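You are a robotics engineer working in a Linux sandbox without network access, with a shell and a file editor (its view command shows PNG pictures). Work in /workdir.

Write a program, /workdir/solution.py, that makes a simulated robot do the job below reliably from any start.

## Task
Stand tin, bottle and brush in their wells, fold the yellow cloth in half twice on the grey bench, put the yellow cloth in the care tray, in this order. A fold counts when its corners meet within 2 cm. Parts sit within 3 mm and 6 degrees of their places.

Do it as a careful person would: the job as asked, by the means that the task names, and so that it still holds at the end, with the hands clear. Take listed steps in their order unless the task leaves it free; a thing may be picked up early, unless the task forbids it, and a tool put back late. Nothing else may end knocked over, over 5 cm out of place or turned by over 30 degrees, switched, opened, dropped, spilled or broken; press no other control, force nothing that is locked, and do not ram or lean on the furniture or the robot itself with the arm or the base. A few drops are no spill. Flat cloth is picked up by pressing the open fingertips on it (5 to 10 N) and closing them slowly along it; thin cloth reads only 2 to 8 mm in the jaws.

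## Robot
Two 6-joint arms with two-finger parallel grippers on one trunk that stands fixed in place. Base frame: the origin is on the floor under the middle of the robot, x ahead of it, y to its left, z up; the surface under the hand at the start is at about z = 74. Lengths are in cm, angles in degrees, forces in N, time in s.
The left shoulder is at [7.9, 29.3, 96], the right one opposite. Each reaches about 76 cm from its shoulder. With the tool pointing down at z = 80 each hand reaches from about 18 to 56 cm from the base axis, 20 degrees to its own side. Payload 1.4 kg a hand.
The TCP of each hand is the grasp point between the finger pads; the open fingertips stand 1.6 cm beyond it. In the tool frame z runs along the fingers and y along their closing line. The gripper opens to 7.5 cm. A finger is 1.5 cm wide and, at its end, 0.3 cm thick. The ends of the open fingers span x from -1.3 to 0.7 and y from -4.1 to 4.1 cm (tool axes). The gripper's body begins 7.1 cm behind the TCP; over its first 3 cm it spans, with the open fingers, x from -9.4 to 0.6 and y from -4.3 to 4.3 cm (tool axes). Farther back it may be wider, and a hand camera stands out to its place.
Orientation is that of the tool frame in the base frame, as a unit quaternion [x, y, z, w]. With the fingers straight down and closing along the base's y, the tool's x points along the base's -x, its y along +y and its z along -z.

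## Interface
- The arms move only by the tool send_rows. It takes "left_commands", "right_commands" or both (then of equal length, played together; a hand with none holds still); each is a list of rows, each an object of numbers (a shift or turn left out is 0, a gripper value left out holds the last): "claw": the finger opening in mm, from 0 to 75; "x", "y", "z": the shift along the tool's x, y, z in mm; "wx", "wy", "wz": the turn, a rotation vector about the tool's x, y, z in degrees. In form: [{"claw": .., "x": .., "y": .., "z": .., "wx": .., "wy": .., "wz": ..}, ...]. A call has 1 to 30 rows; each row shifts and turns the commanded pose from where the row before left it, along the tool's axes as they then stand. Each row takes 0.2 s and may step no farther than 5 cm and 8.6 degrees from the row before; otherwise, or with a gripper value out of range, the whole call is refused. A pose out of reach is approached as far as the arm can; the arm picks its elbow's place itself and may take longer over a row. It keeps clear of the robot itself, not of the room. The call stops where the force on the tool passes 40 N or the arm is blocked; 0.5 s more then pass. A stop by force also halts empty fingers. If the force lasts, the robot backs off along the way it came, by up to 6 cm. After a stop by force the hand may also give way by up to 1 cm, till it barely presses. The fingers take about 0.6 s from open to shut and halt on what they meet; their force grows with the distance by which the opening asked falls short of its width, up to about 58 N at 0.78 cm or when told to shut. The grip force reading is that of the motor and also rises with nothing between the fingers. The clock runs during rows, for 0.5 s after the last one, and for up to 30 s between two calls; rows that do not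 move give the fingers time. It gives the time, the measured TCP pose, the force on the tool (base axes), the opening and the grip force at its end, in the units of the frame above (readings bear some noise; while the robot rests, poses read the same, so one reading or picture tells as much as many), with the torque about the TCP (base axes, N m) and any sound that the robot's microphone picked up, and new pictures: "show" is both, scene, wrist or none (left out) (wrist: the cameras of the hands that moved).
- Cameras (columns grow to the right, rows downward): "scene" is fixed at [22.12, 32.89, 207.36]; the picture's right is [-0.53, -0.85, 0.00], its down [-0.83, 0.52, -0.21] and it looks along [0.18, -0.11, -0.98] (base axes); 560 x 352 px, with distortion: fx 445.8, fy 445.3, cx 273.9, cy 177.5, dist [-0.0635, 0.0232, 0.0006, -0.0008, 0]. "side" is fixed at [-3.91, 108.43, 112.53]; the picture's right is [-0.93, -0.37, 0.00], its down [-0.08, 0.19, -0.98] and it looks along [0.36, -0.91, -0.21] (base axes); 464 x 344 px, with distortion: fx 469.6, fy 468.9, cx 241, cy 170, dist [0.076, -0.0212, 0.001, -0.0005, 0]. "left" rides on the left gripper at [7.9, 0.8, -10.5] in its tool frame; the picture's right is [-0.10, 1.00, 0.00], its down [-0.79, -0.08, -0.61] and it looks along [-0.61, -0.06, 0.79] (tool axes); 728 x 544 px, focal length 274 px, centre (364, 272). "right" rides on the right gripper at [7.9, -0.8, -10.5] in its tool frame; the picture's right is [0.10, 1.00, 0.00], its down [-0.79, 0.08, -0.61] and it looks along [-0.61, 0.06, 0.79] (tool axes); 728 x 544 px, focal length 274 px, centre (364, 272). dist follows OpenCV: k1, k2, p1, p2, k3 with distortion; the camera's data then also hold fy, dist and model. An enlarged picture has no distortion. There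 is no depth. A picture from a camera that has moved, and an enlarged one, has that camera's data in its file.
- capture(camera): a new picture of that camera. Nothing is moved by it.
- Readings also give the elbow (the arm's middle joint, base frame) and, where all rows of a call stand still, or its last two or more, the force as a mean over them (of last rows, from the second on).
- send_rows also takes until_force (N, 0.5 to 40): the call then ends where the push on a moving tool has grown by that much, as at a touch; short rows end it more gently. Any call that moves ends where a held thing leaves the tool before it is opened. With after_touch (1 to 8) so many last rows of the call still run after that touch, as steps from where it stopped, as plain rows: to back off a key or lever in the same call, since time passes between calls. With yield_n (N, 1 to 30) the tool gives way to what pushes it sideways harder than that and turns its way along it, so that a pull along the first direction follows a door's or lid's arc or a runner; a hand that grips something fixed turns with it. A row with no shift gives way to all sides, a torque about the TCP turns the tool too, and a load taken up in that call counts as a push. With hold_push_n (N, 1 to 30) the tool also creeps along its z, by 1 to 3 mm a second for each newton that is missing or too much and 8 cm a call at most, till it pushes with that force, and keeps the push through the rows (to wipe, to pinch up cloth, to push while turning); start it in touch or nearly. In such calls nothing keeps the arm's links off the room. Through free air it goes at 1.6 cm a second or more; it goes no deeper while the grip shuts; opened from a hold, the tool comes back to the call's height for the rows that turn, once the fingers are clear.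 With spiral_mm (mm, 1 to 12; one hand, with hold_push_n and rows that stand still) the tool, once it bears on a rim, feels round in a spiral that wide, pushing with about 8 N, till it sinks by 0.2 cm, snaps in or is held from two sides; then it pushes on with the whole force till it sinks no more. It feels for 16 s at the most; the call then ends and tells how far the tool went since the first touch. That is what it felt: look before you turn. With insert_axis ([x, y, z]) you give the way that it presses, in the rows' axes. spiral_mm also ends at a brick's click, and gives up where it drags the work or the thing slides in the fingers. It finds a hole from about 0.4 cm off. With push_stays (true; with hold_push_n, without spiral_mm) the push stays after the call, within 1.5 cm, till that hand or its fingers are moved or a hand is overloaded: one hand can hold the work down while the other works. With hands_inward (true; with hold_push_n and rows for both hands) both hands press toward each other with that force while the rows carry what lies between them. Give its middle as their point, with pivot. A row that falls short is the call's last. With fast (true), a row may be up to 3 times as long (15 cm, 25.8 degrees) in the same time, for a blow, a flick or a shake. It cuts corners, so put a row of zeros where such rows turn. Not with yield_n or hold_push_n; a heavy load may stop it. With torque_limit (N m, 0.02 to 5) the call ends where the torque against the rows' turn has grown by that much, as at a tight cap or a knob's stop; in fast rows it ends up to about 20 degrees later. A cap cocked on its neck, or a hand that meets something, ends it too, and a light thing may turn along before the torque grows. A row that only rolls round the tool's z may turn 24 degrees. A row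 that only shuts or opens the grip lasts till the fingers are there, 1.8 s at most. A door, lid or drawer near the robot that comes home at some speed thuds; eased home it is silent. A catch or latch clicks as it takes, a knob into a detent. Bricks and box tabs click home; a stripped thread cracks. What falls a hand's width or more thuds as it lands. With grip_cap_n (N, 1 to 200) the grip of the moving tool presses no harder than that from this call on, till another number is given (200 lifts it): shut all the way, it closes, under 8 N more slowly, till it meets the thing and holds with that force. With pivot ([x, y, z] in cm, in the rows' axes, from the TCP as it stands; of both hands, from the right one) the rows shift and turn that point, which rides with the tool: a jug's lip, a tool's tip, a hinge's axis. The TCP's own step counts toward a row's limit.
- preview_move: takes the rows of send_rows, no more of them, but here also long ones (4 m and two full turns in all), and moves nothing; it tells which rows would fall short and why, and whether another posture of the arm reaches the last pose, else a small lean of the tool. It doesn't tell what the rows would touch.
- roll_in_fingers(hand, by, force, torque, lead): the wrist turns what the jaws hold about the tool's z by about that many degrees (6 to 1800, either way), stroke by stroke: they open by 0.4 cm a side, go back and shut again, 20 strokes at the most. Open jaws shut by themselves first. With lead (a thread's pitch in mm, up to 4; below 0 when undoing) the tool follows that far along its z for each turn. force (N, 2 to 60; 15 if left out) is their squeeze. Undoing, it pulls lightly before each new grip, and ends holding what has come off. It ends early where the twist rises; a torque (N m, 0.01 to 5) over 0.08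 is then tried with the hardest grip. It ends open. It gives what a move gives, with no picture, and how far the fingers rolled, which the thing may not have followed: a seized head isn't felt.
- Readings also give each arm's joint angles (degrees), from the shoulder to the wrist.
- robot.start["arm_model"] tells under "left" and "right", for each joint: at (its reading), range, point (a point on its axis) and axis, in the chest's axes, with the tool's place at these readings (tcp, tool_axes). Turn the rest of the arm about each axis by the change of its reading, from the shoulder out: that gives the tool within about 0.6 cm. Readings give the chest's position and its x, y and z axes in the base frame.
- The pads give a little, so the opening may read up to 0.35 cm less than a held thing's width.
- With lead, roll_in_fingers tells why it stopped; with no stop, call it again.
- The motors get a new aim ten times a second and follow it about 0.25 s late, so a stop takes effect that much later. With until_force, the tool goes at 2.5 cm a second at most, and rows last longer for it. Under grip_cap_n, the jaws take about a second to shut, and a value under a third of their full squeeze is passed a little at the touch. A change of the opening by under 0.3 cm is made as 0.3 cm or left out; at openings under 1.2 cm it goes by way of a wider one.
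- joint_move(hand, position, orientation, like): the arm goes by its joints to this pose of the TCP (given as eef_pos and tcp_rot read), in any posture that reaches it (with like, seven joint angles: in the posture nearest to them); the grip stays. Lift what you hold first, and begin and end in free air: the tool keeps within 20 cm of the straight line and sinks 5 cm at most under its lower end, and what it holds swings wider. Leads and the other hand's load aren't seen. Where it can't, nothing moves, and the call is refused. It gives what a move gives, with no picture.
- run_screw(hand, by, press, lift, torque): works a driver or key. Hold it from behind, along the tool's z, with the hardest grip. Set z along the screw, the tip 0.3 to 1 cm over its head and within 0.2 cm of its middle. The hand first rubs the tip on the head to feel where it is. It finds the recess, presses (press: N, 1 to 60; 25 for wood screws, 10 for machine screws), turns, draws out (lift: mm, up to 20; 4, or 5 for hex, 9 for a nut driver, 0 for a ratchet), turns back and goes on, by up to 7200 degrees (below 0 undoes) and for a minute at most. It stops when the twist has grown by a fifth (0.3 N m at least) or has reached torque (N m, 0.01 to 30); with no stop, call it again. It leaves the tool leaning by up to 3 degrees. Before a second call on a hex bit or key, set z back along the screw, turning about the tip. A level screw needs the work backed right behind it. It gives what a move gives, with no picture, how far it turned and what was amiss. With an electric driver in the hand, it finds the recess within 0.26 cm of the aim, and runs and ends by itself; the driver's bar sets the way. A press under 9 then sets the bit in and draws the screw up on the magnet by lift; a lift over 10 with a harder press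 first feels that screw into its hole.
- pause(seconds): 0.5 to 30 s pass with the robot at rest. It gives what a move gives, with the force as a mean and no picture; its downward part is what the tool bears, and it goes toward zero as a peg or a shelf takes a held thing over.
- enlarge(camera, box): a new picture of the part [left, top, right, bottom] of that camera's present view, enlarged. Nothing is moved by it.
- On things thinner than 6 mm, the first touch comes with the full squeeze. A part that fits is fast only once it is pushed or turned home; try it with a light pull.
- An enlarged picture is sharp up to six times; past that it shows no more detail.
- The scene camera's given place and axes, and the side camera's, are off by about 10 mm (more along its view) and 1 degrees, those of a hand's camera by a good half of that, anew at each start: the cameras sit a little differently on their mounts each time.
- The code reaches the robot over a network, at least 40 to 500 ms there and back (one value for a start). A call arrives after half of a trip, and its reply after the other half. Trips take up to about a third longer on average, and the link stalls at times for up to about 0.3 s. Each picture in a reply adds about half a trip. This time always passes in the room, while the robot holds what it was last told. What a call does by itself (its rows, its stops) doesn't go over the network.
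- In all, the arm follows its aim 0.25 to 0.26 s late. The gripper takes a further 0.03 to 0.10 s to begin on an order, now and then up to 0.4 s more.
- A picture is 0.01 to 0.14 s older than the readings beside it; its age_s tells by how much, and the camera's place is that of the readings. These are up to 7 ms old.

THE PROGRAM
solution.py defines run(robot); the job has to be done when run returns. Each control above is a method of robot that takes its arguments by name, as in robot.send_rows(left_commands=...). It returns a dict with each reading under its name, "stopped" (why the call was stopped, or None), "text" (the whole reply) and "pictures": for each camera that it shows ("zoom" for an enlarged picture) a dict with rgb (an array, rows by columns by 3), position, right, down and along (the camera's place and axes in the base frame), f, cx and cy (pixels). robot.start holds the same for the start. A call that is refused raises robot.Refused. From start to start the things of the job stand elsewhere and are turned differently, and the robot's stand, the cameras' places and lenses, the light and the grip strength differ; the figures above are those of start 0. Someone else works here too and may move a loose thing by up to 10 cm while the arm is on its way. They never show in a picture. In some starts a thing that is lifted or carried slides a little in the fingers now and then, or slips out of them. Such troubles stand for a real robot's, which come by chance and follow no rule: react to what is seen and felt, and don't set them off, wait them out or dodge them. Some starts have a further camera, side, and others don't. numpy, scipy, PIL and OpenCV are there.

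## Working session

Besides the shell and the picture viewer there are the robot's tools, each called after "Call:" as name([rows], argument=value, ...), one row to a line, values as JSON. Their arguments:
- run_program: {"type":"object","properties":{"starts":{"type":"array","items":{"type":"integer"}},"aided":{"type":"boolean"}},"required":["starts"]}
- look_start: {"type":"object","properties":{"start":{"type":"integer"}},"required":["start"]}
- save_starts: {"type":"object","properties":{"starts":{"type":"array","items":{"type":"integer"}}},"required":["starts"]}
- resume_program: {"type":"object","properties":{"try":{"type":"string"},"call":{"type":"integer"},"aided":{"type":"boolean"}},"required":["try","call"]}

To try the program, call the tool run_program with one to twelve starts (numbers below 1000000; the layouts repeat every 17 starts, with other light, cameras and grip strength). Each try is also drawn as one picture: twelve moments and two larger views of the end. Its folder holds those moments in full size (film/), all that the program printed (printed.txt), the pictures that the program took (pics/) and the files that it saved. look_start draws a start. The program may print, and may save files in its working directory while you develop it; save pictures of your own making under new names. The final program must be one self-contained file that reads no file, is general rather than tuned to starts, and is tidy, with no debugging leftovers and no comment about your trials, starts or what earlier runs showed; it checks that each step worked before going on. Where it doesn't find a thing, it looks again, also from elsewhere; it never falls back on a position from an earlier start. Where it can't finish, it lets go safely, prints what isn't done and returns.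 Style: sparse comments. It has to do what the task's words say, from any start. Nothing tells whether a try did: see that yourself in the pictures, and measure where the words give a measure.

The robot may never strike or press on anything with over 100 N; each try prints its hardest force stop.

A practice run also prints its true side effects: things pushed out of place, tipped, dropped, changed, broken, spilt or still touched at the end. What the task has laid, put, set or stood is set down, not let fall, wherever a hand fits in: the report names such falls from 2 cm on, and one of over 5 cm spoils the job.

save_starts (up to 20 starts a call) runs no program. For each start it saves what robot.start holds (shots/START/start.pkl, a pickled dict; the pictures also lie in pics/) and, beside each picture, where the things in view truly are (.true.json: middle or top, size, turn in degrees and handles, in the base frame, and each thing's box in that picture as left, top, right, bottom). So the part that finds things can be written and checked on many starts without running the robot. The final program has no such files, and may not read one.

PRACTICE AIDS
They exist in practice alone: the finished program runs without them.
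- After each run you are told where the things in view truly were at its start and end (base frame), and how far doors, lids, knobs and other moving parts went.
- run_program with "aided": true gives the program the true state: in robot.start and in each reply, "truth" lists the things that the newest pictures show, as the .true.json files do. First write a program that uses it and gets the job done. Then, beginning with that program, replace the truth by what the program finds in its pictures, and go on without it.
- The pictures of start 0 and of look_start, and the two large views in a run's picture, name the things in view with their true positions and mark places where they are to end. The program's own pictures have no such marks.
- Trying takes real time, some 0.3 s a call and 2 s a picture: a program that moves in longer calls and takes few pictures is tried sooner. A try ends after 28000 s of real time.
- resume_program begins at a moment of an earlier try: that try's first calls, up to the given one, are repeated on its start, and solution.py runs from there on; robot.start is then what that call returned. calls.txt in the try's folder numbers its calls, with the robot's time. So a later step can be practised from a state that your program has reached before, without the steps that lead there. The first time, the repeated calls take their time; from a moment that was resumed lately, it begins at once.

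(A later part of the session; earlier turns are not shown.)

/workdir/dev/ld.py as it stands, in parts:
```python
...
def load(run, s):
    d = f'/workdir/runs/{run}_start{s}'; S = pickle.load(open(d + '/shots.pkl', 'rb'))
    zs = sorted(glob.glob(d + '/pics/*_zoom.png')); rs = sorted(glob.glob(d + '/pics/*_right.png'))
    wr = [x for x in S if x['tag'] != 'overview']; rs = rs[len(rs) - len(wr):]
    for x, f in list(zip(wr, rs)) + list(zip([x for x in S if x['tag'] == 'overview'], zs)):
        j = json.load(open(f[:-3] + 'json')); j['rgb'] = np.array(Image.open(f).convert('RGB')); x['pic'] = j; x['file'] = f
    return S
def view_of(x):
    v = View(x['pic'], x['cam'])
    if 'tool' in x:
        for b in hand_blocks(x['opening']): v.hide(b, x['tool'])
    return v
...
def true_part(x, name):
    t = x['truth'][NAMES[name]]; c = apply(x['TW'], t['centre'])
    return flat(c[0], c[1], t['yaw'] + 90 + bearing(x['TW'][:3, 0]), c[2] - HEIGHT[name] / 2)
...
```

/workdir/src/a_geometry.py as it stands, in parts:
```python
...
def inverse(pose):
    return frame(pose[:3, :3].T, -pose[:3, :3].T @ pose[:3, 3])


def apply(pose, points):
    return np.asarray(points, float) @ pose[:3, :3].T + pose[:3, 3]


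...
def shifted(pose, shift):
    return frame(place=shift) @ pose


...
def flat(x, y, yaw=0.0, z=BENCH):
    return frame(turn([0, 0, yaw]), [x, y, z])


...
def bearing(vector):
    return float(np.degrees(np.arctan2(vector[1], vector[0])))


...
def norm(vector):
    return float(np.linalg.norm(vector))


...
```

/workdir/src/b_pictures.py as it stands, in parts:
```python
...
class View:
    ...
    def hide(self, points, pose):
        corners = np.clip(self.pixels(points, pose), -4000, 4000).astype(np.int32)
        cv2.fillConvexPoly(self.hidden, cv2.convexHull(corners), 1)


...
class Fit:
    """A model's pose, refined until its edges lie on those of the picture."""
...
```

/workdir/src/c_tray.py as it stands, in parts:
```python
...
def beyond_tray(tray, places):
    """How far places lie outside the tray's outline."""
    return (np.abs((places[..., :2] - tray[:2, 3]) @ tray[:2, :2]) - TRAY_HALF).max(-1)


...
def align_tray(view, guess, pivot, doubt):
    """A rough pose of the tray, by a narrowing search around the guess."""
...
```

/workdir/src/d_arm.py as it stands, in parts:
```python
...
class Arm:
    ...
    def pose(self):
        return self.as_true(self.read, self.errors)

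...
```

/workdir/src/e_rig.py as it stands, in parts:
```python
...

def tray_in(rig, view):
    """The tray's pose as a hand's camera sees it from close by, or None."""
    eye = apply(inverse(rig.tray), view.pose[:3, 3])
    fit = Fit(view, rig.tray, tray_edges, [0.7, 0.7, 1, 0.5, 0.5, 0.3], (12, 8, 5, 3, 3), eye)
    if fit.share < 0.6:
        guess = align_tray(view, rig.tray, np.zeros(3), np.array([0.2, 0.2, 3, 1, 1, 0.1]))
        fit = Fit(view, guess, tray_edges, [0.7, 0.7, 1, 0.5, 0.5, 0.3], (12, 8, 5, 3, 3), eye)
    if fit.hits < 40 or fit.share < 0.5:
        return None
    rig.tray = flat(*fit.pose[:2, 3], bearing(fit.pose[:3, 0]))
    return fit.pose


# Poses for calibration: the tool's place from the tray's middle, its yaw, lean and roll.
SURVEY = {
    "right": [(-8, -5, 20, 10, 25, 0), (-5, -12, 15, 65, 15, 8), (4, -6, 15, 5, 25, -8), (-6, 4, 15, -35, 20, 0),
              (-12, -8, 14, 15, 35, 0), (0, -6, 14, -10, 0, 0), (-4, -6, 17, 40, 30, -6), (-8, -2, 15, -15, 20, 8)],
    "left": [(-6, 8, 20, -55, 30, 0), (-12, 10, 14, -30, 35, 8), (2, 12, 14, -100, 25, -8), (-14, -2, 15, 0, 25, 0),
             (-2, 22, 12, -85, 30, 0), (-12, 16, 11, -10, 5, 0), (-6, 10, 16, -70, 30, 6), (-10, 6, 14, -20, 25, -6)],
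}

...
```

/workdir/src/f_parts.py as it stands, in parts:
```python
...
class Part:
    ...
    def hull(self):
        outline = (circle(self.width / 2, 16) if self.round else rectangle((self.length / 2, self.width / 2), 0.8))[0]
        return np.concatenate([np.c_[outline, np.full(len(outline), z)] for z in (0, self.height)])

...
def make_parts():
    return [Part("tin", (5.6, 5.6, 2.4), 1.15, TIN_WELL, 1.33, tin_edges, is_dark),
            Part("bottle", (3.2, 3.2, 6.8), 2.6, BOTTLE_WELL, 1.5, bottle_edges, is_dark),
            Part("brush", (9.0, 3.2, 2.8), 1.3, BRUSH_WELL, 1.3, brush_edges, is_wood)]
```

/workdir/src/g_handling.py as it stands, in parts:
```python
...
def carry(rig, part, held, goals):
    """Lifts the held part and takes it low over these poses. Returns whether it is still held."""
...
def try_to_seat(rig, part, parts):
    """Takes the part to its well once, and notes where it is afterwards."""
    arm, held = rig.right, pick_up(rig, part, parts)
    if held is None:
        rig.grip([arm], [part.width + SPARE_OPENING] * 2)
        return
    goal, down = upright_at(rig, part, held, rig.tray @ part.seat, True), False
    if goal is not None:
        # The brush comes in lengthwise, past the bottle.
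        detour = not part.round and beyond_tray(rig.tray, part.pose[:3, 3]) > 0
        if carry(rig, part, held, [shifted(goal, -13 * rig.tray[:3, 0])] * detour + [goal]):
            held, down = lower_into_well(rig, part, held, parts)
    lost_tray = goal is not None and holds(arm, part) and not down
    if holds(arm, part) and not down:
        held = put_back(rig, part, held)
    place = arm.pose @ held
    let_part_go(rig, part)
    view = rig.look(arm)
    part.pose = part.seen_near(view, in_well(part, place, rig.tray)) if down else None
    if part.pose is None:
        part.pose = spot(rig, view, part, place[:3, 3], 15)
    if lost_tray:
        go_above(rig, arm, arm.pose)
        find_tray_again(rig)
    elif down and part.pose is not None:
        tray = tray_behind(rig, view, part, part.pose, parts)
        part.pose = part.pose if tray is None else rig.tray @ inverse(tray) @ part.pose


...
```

View /workdir/t.png

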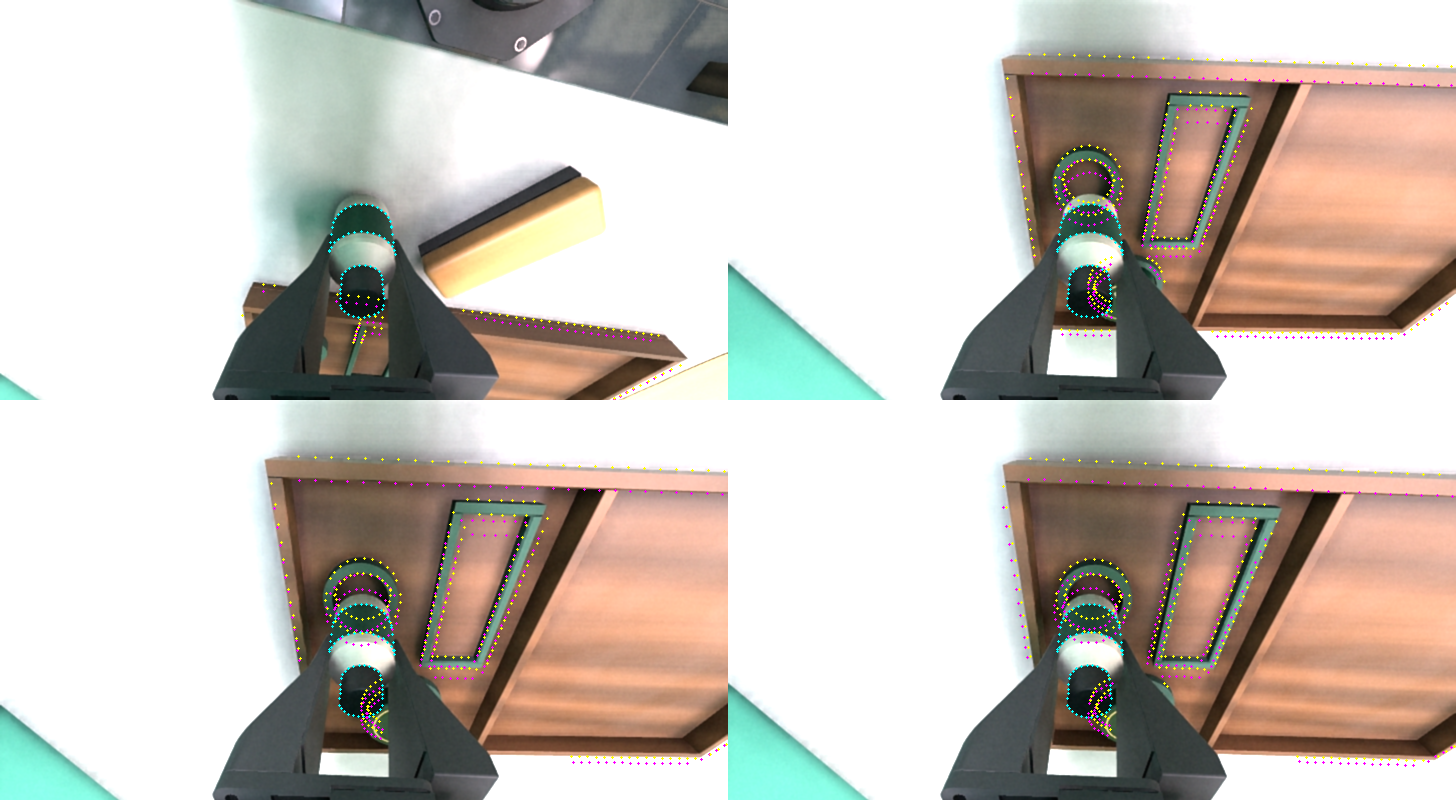

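```bash
cd /workdir && python3 - <<'E'
e=open('src/e_rig.py').read()
a=e.index("def tray_in"); b=e.index("# Poses for calibration")
e=e[:a]+'''def tray_in(rig, view):
    """The tray's pose as a hand's camera sees it from close by, or None."""
    eye = apply(inverse(rig.tray), view.pose[:3, 3])

    def best_from(guess):
        starts = [guess @ flat(*step * axis, 0, 0) for axis in np.eye(2) for step in (-1.2, -0.6, 0.6, 1.2)] + [guess]
        return max((Fit(view, start, tray_edges, [0.7, 0.7, 1, 0.5, 0.5, 0.3], (12, 8, 5, 3, 3), eye) for start in starts),
                   key=lambda fit: fit.hits)

    fit = best_from(rig.tray)
    if fit.share < 0.75:
        guess = align_tray(view, rig.tray, np.zeros(3), np.array([0.2, 0.2, 4, 2, 2, 0.1]))
        fit = max(fit, best_from(guess), key=lambda fit: fit.hits)
    if fit.hits < 40 or fit.share < 0.55:
        return None
    rig.tray = flat(*fit.pose[:2, 3], bearing(fit.pose[:3, 0]))
    return fit.pose


'''+e[b:]
open('src/e_rig.py','w').write(e)
g=open('src/g_handling.py').read()
g=g.replace("""        detour = not part.round and beyond_tray(rig.tray, part.pose[:3, 3]) > 0
        if carry(rig, part, held, [shifted(goal, -13 * rig.tray[:3, 0])] * detour + [goal]):""","""        direct = part.round or beyond_tray(rig.tray, part.pose[:3, 3]) < 0
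        if carry(rig, part, held, [goal] if direct else [shifted(goal, -13 * rig.tray[:3, 0]), goal]):""")
open('src/g_handling.py','w').write(g)
E
cat > dev/v4.py <<'E'
exec(open('/workdir/dev/ld.py').read())
from multiprocessing import Pool
import time
_F=Fit; LAST=[]
def job(a):
    S=load(*a); parts=make_parts(); out=[]; rng=np.random.default_rng(1)
    for x in S[6:]:
        if beyond_tray(x['tray'],x['tool'][:3,3])>0 or x['tool'][2,3]>86 or rng.random()<0.5: continue
        v=view_of(x)
        for P in parts: v.hide(1.05*P.hull(),true_part(x,P.name))
        tt=x['truth']['care tray']; T=x['TW']@flat(*tt['top'][:2],tt['yaw']+90)@flat(0,-7.2,0,0)
        class R: tray=shifted(T,np.r_[rng.uniform(-1.5,1.5,2),0])
        t0=time.time(); t=tray_in(R,v); t0=time.time()-t0
        if t is None: print(a,x['n'],'none'); continue
        f=Fit(v,t,tray_edges,[.1]*6,(3,))
        e=t[:3,3]-T[:3,3]; out.append(np.r_[e,f.share,f.hits,t0])
        if abs(e).max()>0.55: print(a,x['n'],out[-1])
    return out
jobs=[tuple(d.split('/')[-1].split('_start')) for d in glob.glob('runs/027_start*')+glob.glob('runs/025_start*')]
R=np.array(sum(Pool(2).map(job,jobs),[])); print(len(R),R.mean(0),R.std(0),R.min(0))
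E
time python3 dev/v4.py
```

```text
('027', '34') 51 [  0.56   0.13  -0.     0.89 114.     0.23]
('027', '34') 69 [  0.59   0.2    0.07   0.88 114.     0.21]
('025', '4') 117 [ 1.1  -0.2  -0.19  0.68 91.    0.75]
126 [  0.05  -0.05   0.08   0.89 135.32   0.26] [ 0.16  0.13  0.11  0.05 33.12  0.1 ] [-0.15 -0.33 -0.19  0.59 47.    0.19]
real	0m29.774s
user	0m43.451s
sys	0m1.031s
```

```bash
cd /workdir && python3 - <<'E'
e=open('src/e_rig.py').read()
e=e.replace('''    rig.tray = flat(*fit.pose[:2, 3], bearing(fit.pose[:3, 0]))
    return fit.pose
''','''    if norm((fit.pose - rig.tray)[:2, 3]) > 0.9:
        rig.tray = flat(*fit.pose[:2, 3], bearing(fit.pose[:3, 0]))
    return fit.pose
''')
open('src/e_rig.py','w').write(e)
E
dev/build.sh dev/dbg.py dev/p2.py; cat dev/base.py dev/cl6.py dev/x13.py
```

```text
upright = pointing
def carried(arm, R0, point, axis=None, least=0):
    axis = np.r_[heading(arm.toward(point) + 90), 0] if axis is None else axis
    for lean in sorted(np.arange(-20, 51, 2.5), key=lambda l: abs(l - least - 0.1)):
        P = tip_pose(point, turn(-lean * axis) @ R0)
        if arm.reaches(P): return P
    raise Unfinished('reach2 %s %s' % (arm.name, point))
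def level_pose(arm, point, line, least=-25):
    for lean in [l for l in (0, 5, -5, 10, -10, 15, -15, 20, -20, 25, -25, 30, 35) if l >= least]:
        for yaw in sorted((line + 90, line - 90), key=lambda y: abs(wrap(y - arm.toward(point)))):
            if all(arm.reaches(tip_pose(point + [0, 0, h], upright(yaw, lean))) for h in (-0.5, 6)): return tip_pose(point, upright(yaw, lean))
    raise Unfinished('reach %s %s' % (arm.name, point))
def approach(rig, poses, opening, height):
    for a, P in poses.items():
        if norm(a.pose[:3, 3] - P[:3, 3]) > 15 or norm(turn_vector(a.pose[:3, :3].T @ P[:3, :3])) > 60:
            rig.jump(a, carried(a, P[:3, :3], tip_of(P) + 14 * UP))
    rig.move({a: [shifted(P, height * UP)] for a, P in poses.items()}, opening=opening)
class Press:
    def __init__(self, rig, poses, force, ff=1.6):
        self.rig, self.poses, self.force, self.ff = rig, dict(poses), force, ff
        rig.move({a: [shifted(P, 1.3 * UP)] for a, P in poses.items()}); rig.settle(list(poses), 0.15, 0.5, 3)
        rig.move({a: [shifted(P, 0.2 * UP)] for a, P in poses.items()}, step=0.5, rest=2)
        self.aims = {a: a.aim for a in poses}
        for _ in range(7):
            if all(abs(force - a.force[2]) < 1.3 for a in poses): break
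            self.adjust(0.0); rig.play({a: [self.aims[a]] * 3 for a in poses})
    def adjust(self, gain):
        for a, P in self.poses.items():
            down = np.clip((self.force - a.force[2]) / 14, -0.3, 0.35)
            back = -P[:3, 2] * [1, 1, 0] * self.ff * down * (a.force[2] > 2.0)
            self.aims[a] = shifted(self.aims[a], back - down * UP + gain * (tip_of(P) - tip_of(a.pose)) * [1, 1, 0])
    def anchor(self):
        self.poses = {a: tip_pose(tip_of(a.pose), P[:3, :3]) for a, P in self.poses.items()}
    def fingers(self, ws, follow=None, pace=1):
        for k in range(0, len(ws), 5):
            self.adjust(0.7)
            aims = {a: [] for a in self.poses}
            for w in ws[k:k + 5]:
                for a in self.poses:
                    if follow is not None: f = follow[a] if isinstance(follow, dict) else follow; self.aims[a], self.poses[a] = shifted(self.aims[a], f), shifted(self.poses[a], f)
                    aims[a] += [self.aims[a] @ frame(place=[0.002 * (i % 2), 0, 0]) for i in range(len(aims[a]), len(aims[a]) + pace)]
            self.rig.play(aims, {a: list(np.repeat(ws[k:k + 5], pace)) for a in aims})
            LOG('   fingers', ws[k:k + 5][-1], [(np.array(tip_of(a.pose) - tip_of(P)), a.force[2]) for a, P in self.poses.items()])
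    def shut(self, pace=1, follow=None):
        if pace:
            self.fingers(list(np.arange(max(a.opening for a in self.poses) - 0.35, 1.25, -0.35)), follow, pace)
            self.adjust(0.7)
        else:
            self.rig.play({a: [self.aims[a]] * 8 for a in self.poses}, {a: [0] * 2 for a in self.poses}, grip_cap_n=6)
            LOG('   capped', [(a.opening, np.array(tip_of(a.pose) - tip_of(P)), a.force[2]) for a, P in self.poses.items()])
        self.rig.play({a: [self.aims[a]] * 4 for a in self.poses}, {a: [0] for a in self.poses}, grip_cap_n=200, show='wrist')
    def rise(self, height, spread=0.0):
        self.anchor(); mid = np.mean([tip_of(P) for P in self.poses.values()], 0)
        self.poses = {a: shifted(P, spread * unit(tip_of(P) - mid)) for a, P in self.poses.items()}
        self.rig.move({a: [shifted(P, height * UP)] for a, P in self.poses.items()}, step=0.8)
def truth(rig, tag, side=True):
    C = true_corners(rig); zoom(rig, 'side' if side else 'scene', C.mean(0) * [1, 1, 0] + [0, 0, max(C[:, 2].mean(), 77)], 20 if side else 25); C = true_corners(rig); LOG(tag, C.ravel()); return C
def ordered(rig):
    C = true_corners(rig); return np.argsort([(bearing(c - C.mean(0)) - 90) % 360 for c in C])
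def slide(rig, V):
    L, R = rig.left, rig.right
    K = find_cloth(rig, np.array([48, 22, BENCH]), 40); rig.o = ordered(rig); C0 = true_corners(rig)[rig.o]
    e = unit(K[1] - K[0]); inw = np.cross(UP, e); size = norm(K[1] - K[0]); ins = 2.5
    edge = rig.tray[0, 3] - 24.5; X = max(edge + 0.5, 26) + ins; Y = max(rig.tray[1, 3] + 18 + 3, -4) + size / 2
    start = {L: K[0] + ins * (e + inw), R: K[1] + ins * (inw - e)}
    end = {a: np.array([X, Y + a.side * (size / 2 - ins + 0.2), BENCH]) for a in (L, R)}
    R0 = {a: carried(a, upright(a.toward(start[a]), 10), max(start[a], end[a], key=lambda p: norm(p - a.foot)))[:3, :3] for a in (L, R)}
    poses = {a: carried(a, R0[a], start[a]) for a in (L, R)}
    approach(rig, poses, 0, 3); p = Press(rig, poses, 4)
    n = int(max(norm(end[a] - start[a]) for a in (L, R)) / 4) + 1
    for k in range(n + 1):
        p.adjust(0.5); aims = {a: [] for a in (L, R)}
        for a in (L, R):
            d = (end[a] - start[a]) / n * (k < n)
            aims[a] = [shifted(p.aims[a], s * d) for s in (0.25, 0.5, 0.75, 1, 1)]; p.aims[a], p.poses[a] = aims[a][-1], shifted(p.poses[a], d)
        rig.play(aims)
    LOG('slide end', [tip_of(a.pose) - end[a] for a in (L, R)], L.force, R.force)
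    p.rise(6)
    C = truth(rig, 'slid')[rig.o]
    LOG('SLID', 'wanted', (end[L] - start[L])[:2], (end[R] - start[R])[:2], 'got', (C - C0)[:2, :2].ravel())
    return find_cloth(rig, np.array([X + 12, Y, BENCH]), 28)
def tip_corner(outline, corner, outward, radius):
    near = outline[np.linalg.norm(outline - corner, axis=1) < radius]
    if len(near) < 15: return None
    best = near[(near @ outward).argmax()]; rel = outline[np.linalg.norm(outline - best, axis=1) < 2.5] - best
    side = rel @ np.cross(UP, outward)
    return best if side.min() < -1 and side.max() > 1 and (rel @ outward).max() < 0.2 else None
def seen_corners(rig, arm, K, which, width=3.0):
    out = cloth_outline(rig.look(arm)); K0 = K; K = K.copy(); C = true_corners(rig)[rig.o]
    for i in which:
        ways = [unit(K0[(i + 1) % 4] - K0[i]), unit(K0[i - 1] - K0[i])]
        c = fit_corner(out, K0[i], ways, width, 7); t = tip_corner(out, K0[i], -unit(ways[0] + ways[1]), 4.5)
        LOG('SEEN', arm.name, i, None if c is None else (c - C[i])[:2], None if t is None else (t - C[i])[:2])
        K[i] = t if t is not None else on_bench(C[i])
    return K
def gaps2(rig, tag, C=None):
    C = truth(rig, tag)[rig.o] if C is None else C
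    LOG('GAPS_' + tag, ((C - C.mean(0))).ravel().round(1), 'max %.1f' % max(norm(a - b) for a in C for b in C))
    return C
KEYS = [(28.5, 45.5), (37, 31), (38.0, 37.8), (37, 33), (37.5, 35.1), (38, 27), (34, 36), (37, 25), (33, 30), (34.3, 29.8), (38, 41), (40, 28), (24.7, 28.8), (33, 44), (32, 34), (34, 38), (42, 27)]
def layout(robot):
    c = np.array([t for t in robot.start['truth'] if t['name'] == 'yellow cloth'][0]['own_corners'][0][:2])
    return int(np.argmin(np.linalg.norm(np.array(KEYS) - c, axis=1)))
def go(rig, rows, **kw):
    why = rig.move({a: [r[a] for r in rows] for a in rows[0]}, **kw)
    if why: LOG('STOP', why[:90])
def rel(C, ref, way): return np.array([(C - ref) @ way, (C - ref) @ np.cross(UP, way), C[..., 2] - BENCH]).T.ravel().round(1).tolist()
def scoop_pose(arm, edge, inw, yaw, S):
    mid = on_bench(edge, S['rise'] / 2) + (S['depth'] - S['gap']) / 2 * inw
    tilt = turn(np.degrees(S['rise'] / (S['depth'] + S['gap'])) * np.cross(inw, UP))
    for lean in S.get('leans', (0, 5, -5, 10, -10, 15, -15, 20, -20, 25, 30, 35)):
        R = tilt @ upright(yaw, lean)
        if all(arm.reaches(tip_pose(mid + h * UP, R), 0.5) for h in (-0.5, 5)): return tip_pose(mid, R)
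    raise Unfinished('reach %s %s %s' % (arm.name, mid, yaw))
def let_go(rig, inward, V):
    W = V['open']; ws = [1.3] + list(np.arange(1.8, W + 0.1, 0.5)); arms = list(inward)
    rig.play({a: [shifted(a.aim, -V['rfollow'] * w / 2 * inward[a]) for w in ws + ws[-1:] * 3] for a in arms}, {a: ws for a in arms}, show='wrist')
    for a in arms: a.goal = a.as_read(shifted(a.as_true(a.goal, a.errors), -V['rfollow'] * W / 2 * inward[a]))
    rig.move({a: [carried(a, a.pose[:3, :3], on_bench(tip_of(a.as_true(a.goal, a.errors)), 8) - 1.5 * inward[a])] for a in arms}, step=1.0, show='wrist')
def zfold(rig, tag, held, free, near, direction, S, layers):
    """held, free: for each arm a function that gives its corner; near: the middle of the final open edge"""
    L, R = arms = rig.left, rig.right
    for attempt in range(3):
        c = {a: on_bench(held[a]()) for a in arms}; across = unit(c[L] - c[R]); inw = np.cross(across, UP)
        if S['kind'] == 'side':
            inward = {a: -a.side * across for a in arms}
            poses = {a: scoop_pose(a, c[a] + S['inset'] * inw, inward[a], bearing(inw), S) for a in arms}
        else:
            inward = {a: inw for a in arms}
            poses = {a: scoop_pose(a, c[a] - a.side * S['inset'] * across, inw, bearing(inw) - a.side * 90, S) for a in arms}
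        far = {a: shifted(P, 5 * a.side * across) for a, P in poses.items()}
        for a, P in far.items():
            if norm(a.pose[:3, 3] - P[:3, 3]) > 15 or norm(turn_vector(a.pose[:3, :3].T @ P[:3, :3])) > 60: rig.jump(a, carried(a, P[:3, :3], tip_of(P) + 14 * UP))
        go(rig, [{a: shifted(P, 4 * UP) for a, P in poses.items()}], opening=S['depth'] + S['gap'], show='wrist')
        p = Press(rig, poses, S['force'])
        for a in arms:
            t = tips(a); t = t[np.argsort(t @ inward[a])]; LOG('tips down', a.name, 'lean %.0f' % np.degrees(np.arccos(-poses[a][2, 2])), ((t - c[a]) @ inward[a]).round(2), t[:, 2], a.force)
        p.anchor(); p.shut(S['pace'], {a: S['follow'] * 0.175 * inward[a] for a in arms})
        side = np.mean([(c[a] - tip_of(a.pose)) @ across for a in arms]); hem = {a: (tip_of(a.pose) - c[a]) @ inw for a in arms}
        p.rise(4, 0.15); C = truth(rig, 'lift')[rig.o]
        LOG('TAKE' + tag, attempt, 'w', L.opening, R.opening, [rel(held[a](None), tip_of(a.pose), inw) for a in arms])
        if min(L.opening, R.opening) > 0.09: break
        rig.move({a: [shifted(P, 1.2 * UP)] for a, P in p.poses.items()}); let_go(rig, inward, dict(open=4, rfollow=0))
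    else: raise Unfinished('no grip')
    line = tip_of(p.poses[L]) - tip_of(p.poses[R]); span = norm(line[:2]); way = np.r_[heading(direction), 0]; across = np.cross(UP, way)
    spin = turn([0, 0, direction + 90 - bearing(line)]); R0 = {a: spin @ p.poses[a][:3, :3] for a in arms}
    start = {a: near + a.side * span / 2 * across for a in arms}; n = 30.3 - (S['inset'] if S['kind'] == 'side' else 3.0)
    at = lambda base, k, h: {a: carried(a, R0[a], base[a] + k * way + h * UP) for a in arms}
    go(rig, [{a: carried(a, P[:3, :3], on_bench(tip_of(P), 15) + 5 * inw) for a, P in p.poses.items()}, at(start, 5, 26), at(start, -3, n + 2.5)], step=1.5, rest=6)
    truth(rig, 'hang'); LOG('HANG' + tag, [rel(free[a](None), tip_of(a.pose), way) for a in arms])
    go(rig, [at(start, -1, n - 0.2), at(start, 3.5, n - 3), at(start, 17, n - 13.5)], step=1.2, show='wrist')
    truth(rig, 'half'); F0 = {a: free[a](None) for a in arms}; F = {a: on_bench(free[a]()) for a in arms}
    LOG('HALF' + tag, [rel(F0[a], tip_of(a.pose), way) for a in arms])
    across2 = unit(F[L] - F[R]); middle = (F[L] + F[R]) / 2
    if S['kind'] == 'side':
        way2 = np.cross(across2, UP)
        end = {a: middle + (a.side * span / 2 - side) * across2 + (hem[a] + S['hem']) * way2 for a in arms}
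    else:
        way2 = np.cross(across2, UP)
        end = {a: middle + (a.side * span / 2 - side) * across2 + S['hem'][a is R] * way2 for a in arms}
    way = way2
    go(rig, [at(end, 8, 9.5), at(end, 2.5, 4.3), at(end, 0.5, S['h'] + 0.8), at(end, 0, S['h'])], step=1.0); rig.settle(arms, 0.15, 1.0, 2)
    truth(rig, 'down')
    let_go(rig, {a: spin @ inward[a] for a in arms}, S); C = truth(rig, 'fold')
    LOG('GAPS' + tag, 'held', [rel(held[a](None), free[a](), way) for a in arms], 'free', [rel(free[a](None), F[a], way) for a in arms], 'max %.1f' % max(norm(a - b) for a in C for b in C))
def corner(rig, *idx, fixed=None):
    def f(mean=True):
        C = true_corners(rig)[rig.o][list(idx)]
        return C.mean(0) if mean else C
    return f
def lay(rig, p, end, way, yaw, length, roll):
    arms = list(end); axis = np.cross(way, UP); top = length + 2.5
    R0 = {a: turn([0, 0, yaw]) @ p.poses[a][:3, :3] for a in arms}
    def row(points, least):
        for lean in sorted(np.arange(-15, 51, 2.5), key=lambda l: abs(l - least - 0.1)):
            Ps = {a: tip_pose(points[a], turn(-lean * axis) @ R0[a]) for a in arms}
            if all(a.reaches(P, 0.5) for a, P in Ps.items()): return Ps
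        return {a: carried(a, R0[a], points[a]) for a in arms}
    def go(rows, **kw): rig.move({a: [r[a] for r in rows] for a in arms}, **kw)
    at = lambda k, h: {a: end[a] - k * way + h * UP for a in arms}
    go([{a: carried(a, P[:3, :3], on_bench(tip_of(P), h), axis) for a, P in p.poses.items()} for h in (9, top)], step=1.5, rest=2)
    go([row(at(length + 5, top), 0)], step=1.5, rest=5, show='wrist')
    C = truth(rig, 'hanging')[rig.o]
    go([row(at(k, h), r * roll) for k, h, r in ((length + 2.5, length - 0.2, 0.2), (length - 2, length - 3.2, 0.5), (2.5, 3.5, 1), (0, 1.6, 1))], step=1.2, show='wrist')
    return C, truth(rig, 'down')[rig.o]
def release(rig, arms, way, wipe, height, W=2.0):
    rig.grip(arms, [1.3, W], show='wrist')
    rig.move({a: [carried(a, a.pose[:3, :3], on_bench(tip_of(a.pose), h) + k * way, np.cross(way, UP)) for k, h in ((1.5, height), (wipe, height), (wipe + 1, 8))] for a in arms}, step=0.8)

def fold_one(rig, V):
    L, R = rig.left, rig.right; way = np.array([1., 0, 0])
    A = np.array([max(rig.tray[0, 3] - 24.5 + 3, 28), max(rig.tray[1, 3] + 18 + 3.5, -2), BENCH])
    zfold(rig, '1', {L: corner(rig, 0), R: corner(rig, 1)}, {L: corner(rig, 3), R: corner(rig, 2)}, A + 15 * np.cross(UP, way), 0, V['S1'], 1)
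    return A + 15 * np.cross(UP, way) + 7 * way
def fold_two(rig, V, middle):
    L = rig.left; K = find_cloth(rig, middle, 24); W = V['W2']; order = [0, 3, 1, 2]
    C0 = true_corners(rig)[rig.o][order]; left, right = on_bench(C0[:2].mean(0)), on_bench(C0[2:].mean(0)); e = unit(right - left); inw = np.cross(UP, e)
    P = level_pose(L, (left + right) / 2 + V['at'] * inw + 0.3 * UP, bearing(e))
    approach(rig, {L: P}, W, 7); rig.look(L)
    p = Press(rig, {L: P}, V['force'])
    t = tips(L); t = t[np.argsort(t @ e)]; LOG('tips down', L.name, 'z %.2f rise %.2f' % (t[0, 2], t[1, 2] - t[0, 2]), (tip_of(L.pose) - tip_of(P))[:2], L.force, L.torque)
    p.anchor(); p.shut(V['pace']); C = truth(rig, 'gather')[rig.o][order]
    LOG('GATHER2', ((C - C0) @ e).round(1), ((C - C0) @ inw).round(1), 'hand', (tip_of(L.pose) - tip_of(P))[:2].round(1), 'w', L.opening)
    p.rise(4)
    if L.opening < 0.1: raise Unfinished('no grip')
    way = np.array([0, -1., 0])
    end = np.array([max(rig.tray[0, 3] - 24.5 + 4, 28) + V['at'], max(rig.tray[1, 3] + 18 + 4, -3) + W / 2, BENCH])
    Ch, Cd = lay(rig, p, {L: end}, way, -bearing(inw), 15.3 - W / 2, 30)
    release(rig, (L,), way, W / 2 + 2, 2.0); C = truth(rig, 'fold2')[rig.o]
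    g = lambda C, ax: (C[order][:, ax] - C[:, ax].mean()).round(1).tolist()
    LOG('GAPS2', 'hang z', g(Ch, 2), 'x', g(Ch, 0), 'end y', g(C, 1), 'x', g(C, 0), 'z', g(C, 2), 'max %.1f' % max(norm(a - b) for a in C for b in C))
@guarded
def run(robot):
    k = layout(robot); rig = setup(robot)
    S1 = dict(kind='end', depth=3.7, gap=(0.7, -0.6)[k // 6 % 2], rise=(0.12, 0.0)[k // 6 % 2], follow=1, inset=3.0, force=7, pace=1, hem=(3.0, 2.4), h=1.8, open=4.0, rfollow=1, leans=(10, 15, 20, 25, 30, 35))
    if k >= 6: S1['depth'] = 4.6; S1['hem'] = (3.6, 3.2)
    V = dict(S1=S1, W2=7.4, at=(3.0, 5.0, 7.0)[k % 3], force=(6, 12)[k // 3 % 2], pace=2); LOG('V', V)
    slide(rig, V)
    fold_two(rig, V, fold_one(rig, V))
```

Call:
run_program(starts=[1,5,20,21,26,33,34,41], aided=true)

```text
start 1: the program ran to its end; ended at 255 s after 183 calls; force stops 0; side effects: none; picture: runs/028_start1/film.png
truly, at the start (base frame, cm): green wax tin middle [38.7, -9.0, 75.2], turned -86.0 degrees; wooden polishing brush middle [40.3, -30.0, 75.4], turned 2.0 degrees; leather cream bottle middle [38.3, -39.3, 77.4], turned -66.0 degrees; yellow cloth middle [53.2, 15.3, 74.1], its own corners [[37.3, 30.7, 74.1], [37.8, 0.5, 74.1], [68.2, 0.4, 74.1], [67.6, 30.7, 74.1]], 100% lying open; grey bench top [73.7, -9.7, 74.0], turned -90.0 degrees; care tray top [57.5, -17.0, 74.6], turned -90.0 degrees; wooden care tray middle [57.5, -24.2, 75.2], turned -90.0 degrees
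truly, at the end (base frame, cm): green wax tin middle [63.1, -34.7, 75.8], turned -126.0 degrees; wooden polishing brush middle [53.4, -31.7, 76.0], turned 89.0 degrees; leather cream bottle middle [53.4, -38.2, 78.0], turned -65.0 degrees; yellow cloth middle [53.2, 15.3, 74.1], its own corners [[37.3, 30.7, 74.1], [37.8, 0.5, 74.1], [68.2, 0.4, 74.1], [67.6, 30.7, 74.1]], 100% lying open; grey bench top [73.7, -9.7, 74.0], turned -90.0 degrees; care tray top [57.5, -17.0, 74.6], turned -90.0 degrees; wooden care tray middle [57.5, -24.2, 75.2], turned -90.0 degrees; glue brush middle [14.2, 70.6, 76.3], turned -170.0 degrees; white charger middle [27.7, 81.8, 86.6], turned -90.0 degrees; glue-caked board middle [-8.3, 79.6, 77.0], turned -179.0 degrees

start 5: the program ran to its end; ended at 186 s after 148 calls; force stops 0; side effects: none; picture: runs/028_start5/film.png
truly, at the start (base frame, cm): green wax tin middle [39.3, -16.3, 75.2], turned -105.0 degrees; wooden polishing brush middle [40.0, -29.9, 75.4], turned 47.0 degrees; leather cream bottle middle [40.9, -39.4, 77.4], turned -84.0 degrees; yellow cloth middle [54.2, 11.4, 74.1], its own corners [[38.5, 27.0, 74.1], [38.6, -3.2, 74.1], [69.0, -3.7, 74.1], [68.9, 26.6, 74.1]], 100% lying open; grey bench top [73.7, -9.7, 74.0], turned -90.0 degrees; care tray top [57.5, -17.0, 74.6], turned -90.0 degrees
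truly, at the end (base frame, cm): green wax tin middle [63.0, -34.8, 75.8], turned -133.0 degrees; wooden polishing brush middle [53.3, -31.5, 76.0], turned 90.0 degrees; leather cream bottle middle [53.5, -38.2, 78.0], turned -78.0 degrees; yellow cloth middle [54.2, 11.4, 74.1], its own corners [[38.5, 27.0, 74.1], [38.6, -3.2, 74.1], [69.0, -3.7, 74.1], [68.9, 26.6, 74.1]], 100% lying open; grey bench top [73.7, -9.7, 74.0], turned -90.0 degrees; care tray top [57.5, -17.0, 74.6], turned -90.0 degrees; wooden care tray middle [57.5, -24.2, 75.2], turned -90.0 degrees; glue brush middle [14.2, 70.6, 76.3], turned -170.0 degrees; white charger middle [27.7, 81.8, 86.6], turned -90.0 degrees; crusted glue pot middle [-8.1, 79.6, 81.3], turned 180.0 degrees; glue-caked board middle [-8.3, 79.6, 77.0], turned -179.0 degrees

start 20: the program ran to its end; ended at 120 s after 85 calls; force stops 0; side effects: none; picture: runs/028_start20/film.png
truly, at the start (base frame, cm): green wax tin middle [37.1, -15.5, 75.2], turned -101.0 degrees; wooden polishing brush middle [39.1, -28.6, 75.4], turned -126.0 degrees; leather cream bottle middle [42.6, -36.1, 77.4], turned -73.0 degrees; yellow cloth middle [54.0, 18.8, 74.1], its own corners [[37.0, 33.1, 74.1], [39.7, 2.9, 74.1], [70.0, 5.0, 74.1], [67.3, 35.2, 74.1]], 100% lying open; grey bench top [73.7, -9.7, 74.0], turned -90.0 degrees; care tray top [57.5, -17.0, 74.6], turned -90.0 degrees
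truly, at the end (base frame, cm): green wax tin middle [63.2, -34.7, 75.8], turned -162.0 degrees; wooden polishing brush middle [39.1, -28.6, 75.4], turned -126.0 degrees; leather cream bottle middle [50.8, -36.3, 76.8], turned -153.0 degrees; yellow cloth middle [54.0, 18.8, 74.1], its own corners [[37.0, 33.1, 74.1], [39.7, 2.9, 74.1], [70.0, 5.0, 74.1], [67.3, 35.2, 74.1]], 100% lying open; grey bench top [73.7, -9.7, 74.0], turned -90.0 degrees; care tray top [57.5, -17.0, 74.6], turned -90.0 degrees; wooden care tray middle [57.5, -24.2, 75.2], turned -90.0 degrees; white charger middle [27.7, 81.8, 86.6], turned -90.0 degrees

start 21: the program ran to its end; ended at 332 s after 238 calls; force stops 0; side effects: ck tray is still touched; picture: runs/028_start21/film.png
truly, at the start (base frame, cm): green wax tin middle [39.8, -11.7, 75.2], turned -80.0 degrees; wooden polishing brush middle [40.3, -25.4, 75.4], turned -136.0 degrees; leather cream bottle middle [42.4, -36.7, 77.4], turned -73.0 degrees; yellow cloth middle [53.2, 19.4, 74.1], its own corners [[37.5, 35.1, 74.1], [37.6, 4.8, 74.1], [67.9, 4.3, 74.1], [67.9, 34.5, 74.1]], 100% lying open; grey bench top [73.7, -9.7, 74.0], turned -90.0 degrees; care tray top [57.5, -17.0, 74.6], turned -90.0 degrees
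truly, at the end (base frame, cm): green wax tin middle [63.3, -35.3, 75.8], turned -116.0 degrees; wooden polishing brush middle [38.3, -27.7, 75.6], turned -136.0 degrees; leather cream bottle middle [53.8, -38.8, 78.0], turned -74.0 degrees; yellow cloth middle [53.2, 19.4, 74.1], its own corners [[37.5, 35.1, 74.1], [37.6, 4.8, 74.1], [67.9, 4.3, 74.1], [67.9, 34.5, 74.1]], 100% lying open; grey bench top [73.7, -9.7, 74.0], turned -90.0 degrees; care tray top [57.5, -17.7, 74.6], turned -89.0 degrees; wooden care tray middle [57.6, -24.9, 75.2], turned -89.0 degrees; glue brush middle [14.2, 70.6, 76.3], turned -170.0 degrees

start 26: the program ran to its end; ended at 235 s after 175 calls; force stops 0; side effects: none; picture: runs/028_start26/film.png
truly, at the start (base frame, cm): green wax tin middle [27.8, -16.7, 75.2], turned -108.0 degrees; wooden polishing brush middle [30.3, -30.4, 75.4], turned 147.0 degrees; leather cream bottle middle [28.3, -40.7, 77.4], turned -88.0 degrees; yellow cloth middle [46.8, 11.5, 74.1], its own corners [[34.3, 29.8, 74.1], [28.7, 0.1, 74.1], [58.5, -6.1, 74.1], [64.0, 23.6, 74.1]], 100% lying open; grey bench top [63.7, -14.7, 74.0], turned -90.0 degrees; care tray top [47.5, -22.0, 74.6], turned -90.0 degrees; wooden care tray middle [47.5, -29.2, 75.2], turned -90.0 degrees
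truly, at the end (base frame, cm): green wax tin middle [53.2, -39.8, 75.8], turned -149.0 degrees; wooden polishing brush middle [43.3, -36.6, 76.0], turned 90.0 degrees; leather cream bottle middle [43.5, -43.3, 78.0], turned -80.0 degrees; yellow cloth middle [46.8, 11.5, 74.1], its own corners [[34.3, 29.8, 74.1], [28.7, 0.1, 74.1], [58.5, -6.1, 74.1], [64.0, 23.6, 74.1]], 100% lying open; grey bench top [63.7, -14.7, 74.0], turned -90.0 degrees; care tray top [47.5, -22.0, 74.6], turned -90.0 degrees; wooden care tray middle [47.5, -29.2, 75.2], turned -90.0 degrees; glue brush middle [4.2, 65.6, 76.3], turned -170.0 degrees; white charger middle [17.7, 76.8, 86.6], turned -90.0 degrees; thread spool middle [15.4, 93.3, 79.6], turned 180.0 degrees

start 33: the program ran to its end; ended at 226 s after 136 calls; force stops 0; side effects: none; picture: runs/028_start33/film.png
truly, at the start (base frame, cm): green wax tin middle [40.1, -14.1, 75.2], turned -82.0 degrees; wooden polishing brush middle [39.8, -29.2, 75.4], turned -110.0 degrees; leather cream bottle middle [41.8, -39.3, 77.4], turned -67.0 degrees; yellow cloth middle [57.4, 11.6, 74.1], its own corners [[41.8, 27.4, 74.1], [41.7, -2.9, 74.1], [72.0, -3.6, 74.1], [72.2, 26.6, 74.1]], 100% lying open; grey bench top [73.7, -14.7, 74.0], turned -90.0 degrees; care tray top [57.5, -22.0, 74.6], turned -90.0 degrees
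truly, at the end (base frame, cm): green wax tin middle [63.1, -39.8, 75.8], turned -120.0 degrees; wooden polishing brush middle [39.8, -29.2, 75.4], turned -110.0 degrees; leather cream bottle middle [50.9, -41.2, 76.7], turned -155.0 degrees; yellow cloth middle [57.4, 11.6, 74.1], its own corners [[41.8, 27.4, 74.1], [41.7, -2.9, 74.1], [72.0, -3.6, 74.1], [72.2, 26.6, 74.1]], 100% lying open; grey bench top [73.7, -14.7, 74.0], turned -90.0 degrees; care tray top [57.5, -22.0, 74.6], turned -90.0 degrees; wooden care tray middle [57.5, -29.2, 75.2], turned -90.0 degrees

start 34: the program ran to its end; ended at 185 s after 135 calls; force stops 0; side effects: none; picture: runs/028_start34/film.png
truly, at the start (base frame, cm): green wax tin middle [28.4, 0.7, 75.2], turned -108.0 degrees; wooden polishing brush middle [29.3, -17.4, 75.4], turned 47.0 degrees; leather cream bottle middle [30.2, -25.4, 77.4], turned -87.0 degrees; yellow cloth middle [41.6, 27.6, 74.1], its own corners [[28.5, 45.5, 74.1], [23.9, 15.6, 74.1], [53.9, 10.4, 74.1], [58.4, 40.3, 74.1]], 100% lying open; grey bench top [63.8, 0.3, 74.0], turned -90.0 degrees; care tray top [47.5, -7.0, 74.6], turned -90.0 degrees; wooden care tray middle [47.5, -14.2, 75.2], turned -90.0 degrees
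truly, at the end (base frame, cm): green wax tin middle [53.1, -24.7, 75.8], turned -154.0 degrees; wooden polishing brush middle [43.4, -21.6, 76.0], turned 90.0 degrees; leather cream bottle middle [43.4, -28.2, 78.0], turned -96.0 degrees; yellow cloth middle [41.6, 27.6, 74.1], its own corners [[28.5, 45.5, 74.1], [23.9, 15.6, 74.1], [53.9, 10.4, 74.1], [58.4, 40.3, 74.1]], 100% lying open; grey bench top [63.8, 0.3, 74.0], turned -90.0 degrees; care tray top [47.5, -7.0, 74.6], turned -90.0 degrees; wooden care tray middle [47.5, -14.2, 75.2], turned -90.0 degrees; glue brush middle [4.2, 80.6, 76.3], turned -170.0 degrees

start 41: the program ran to its end; ended at 85 s after 66 calls; force stops 0; side effects: none; picture: runs/028_start41/film.png
truly, at the start (base frame, cm): green wax tin middle [39.6, -16.5, 75.2], turned -90.0 degrees; wooden polishing brush middle [39.1, -28.1, 75.4], turned 129.0 degrees; leather cream bottle middle [39.2, -36.9, 77.4], turned -101.0 degrees; yellow cloth middle [55.9, 14.1, 74.1], its own corners [[36.8, 25.4, 74.1], [44.4, -3.9, 74.1], [74.0, 3.2, 74.1], [66.4, 32.5, 74.1]], 100% lying open; grey bench top [73.7, -9.7, 74.0], turned -90.0 degrees; care tray top [57.5, -17.0, 74.6], turned -90.0 degrees; wooden care tray middle [57.5, -24.2, 75.2], turned -90.0 degrees
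truly, at the end (base frame, cm): green wax tin middle [49.3, -22.7, 76.8], turned -98.0 degrees; wooden polishing brush middle [39.1, -28.1, 75.4], turned 129.0 degrees; leather cream bottle middle [39.2, -36.9, 77.4], turned -101.0 degrees; yellow cloth middle [55.9, 14.1, 74.1], its own corners [[36.8, 25.4, 74.1], [44.4, -3.9, 74.1], [74.0, 3.2, 74.1], [66.4, 32.5, 74.1]], 100% lying open; grey bench top [73.7, -9.7, 74.0], turned -90.0 degrees; care tray top [57.5, -17.0, 74.6], turned -90.0 degrees; wooden care tray middle [57.5, -24.2, 75.2], turned -90.0 degrees
```

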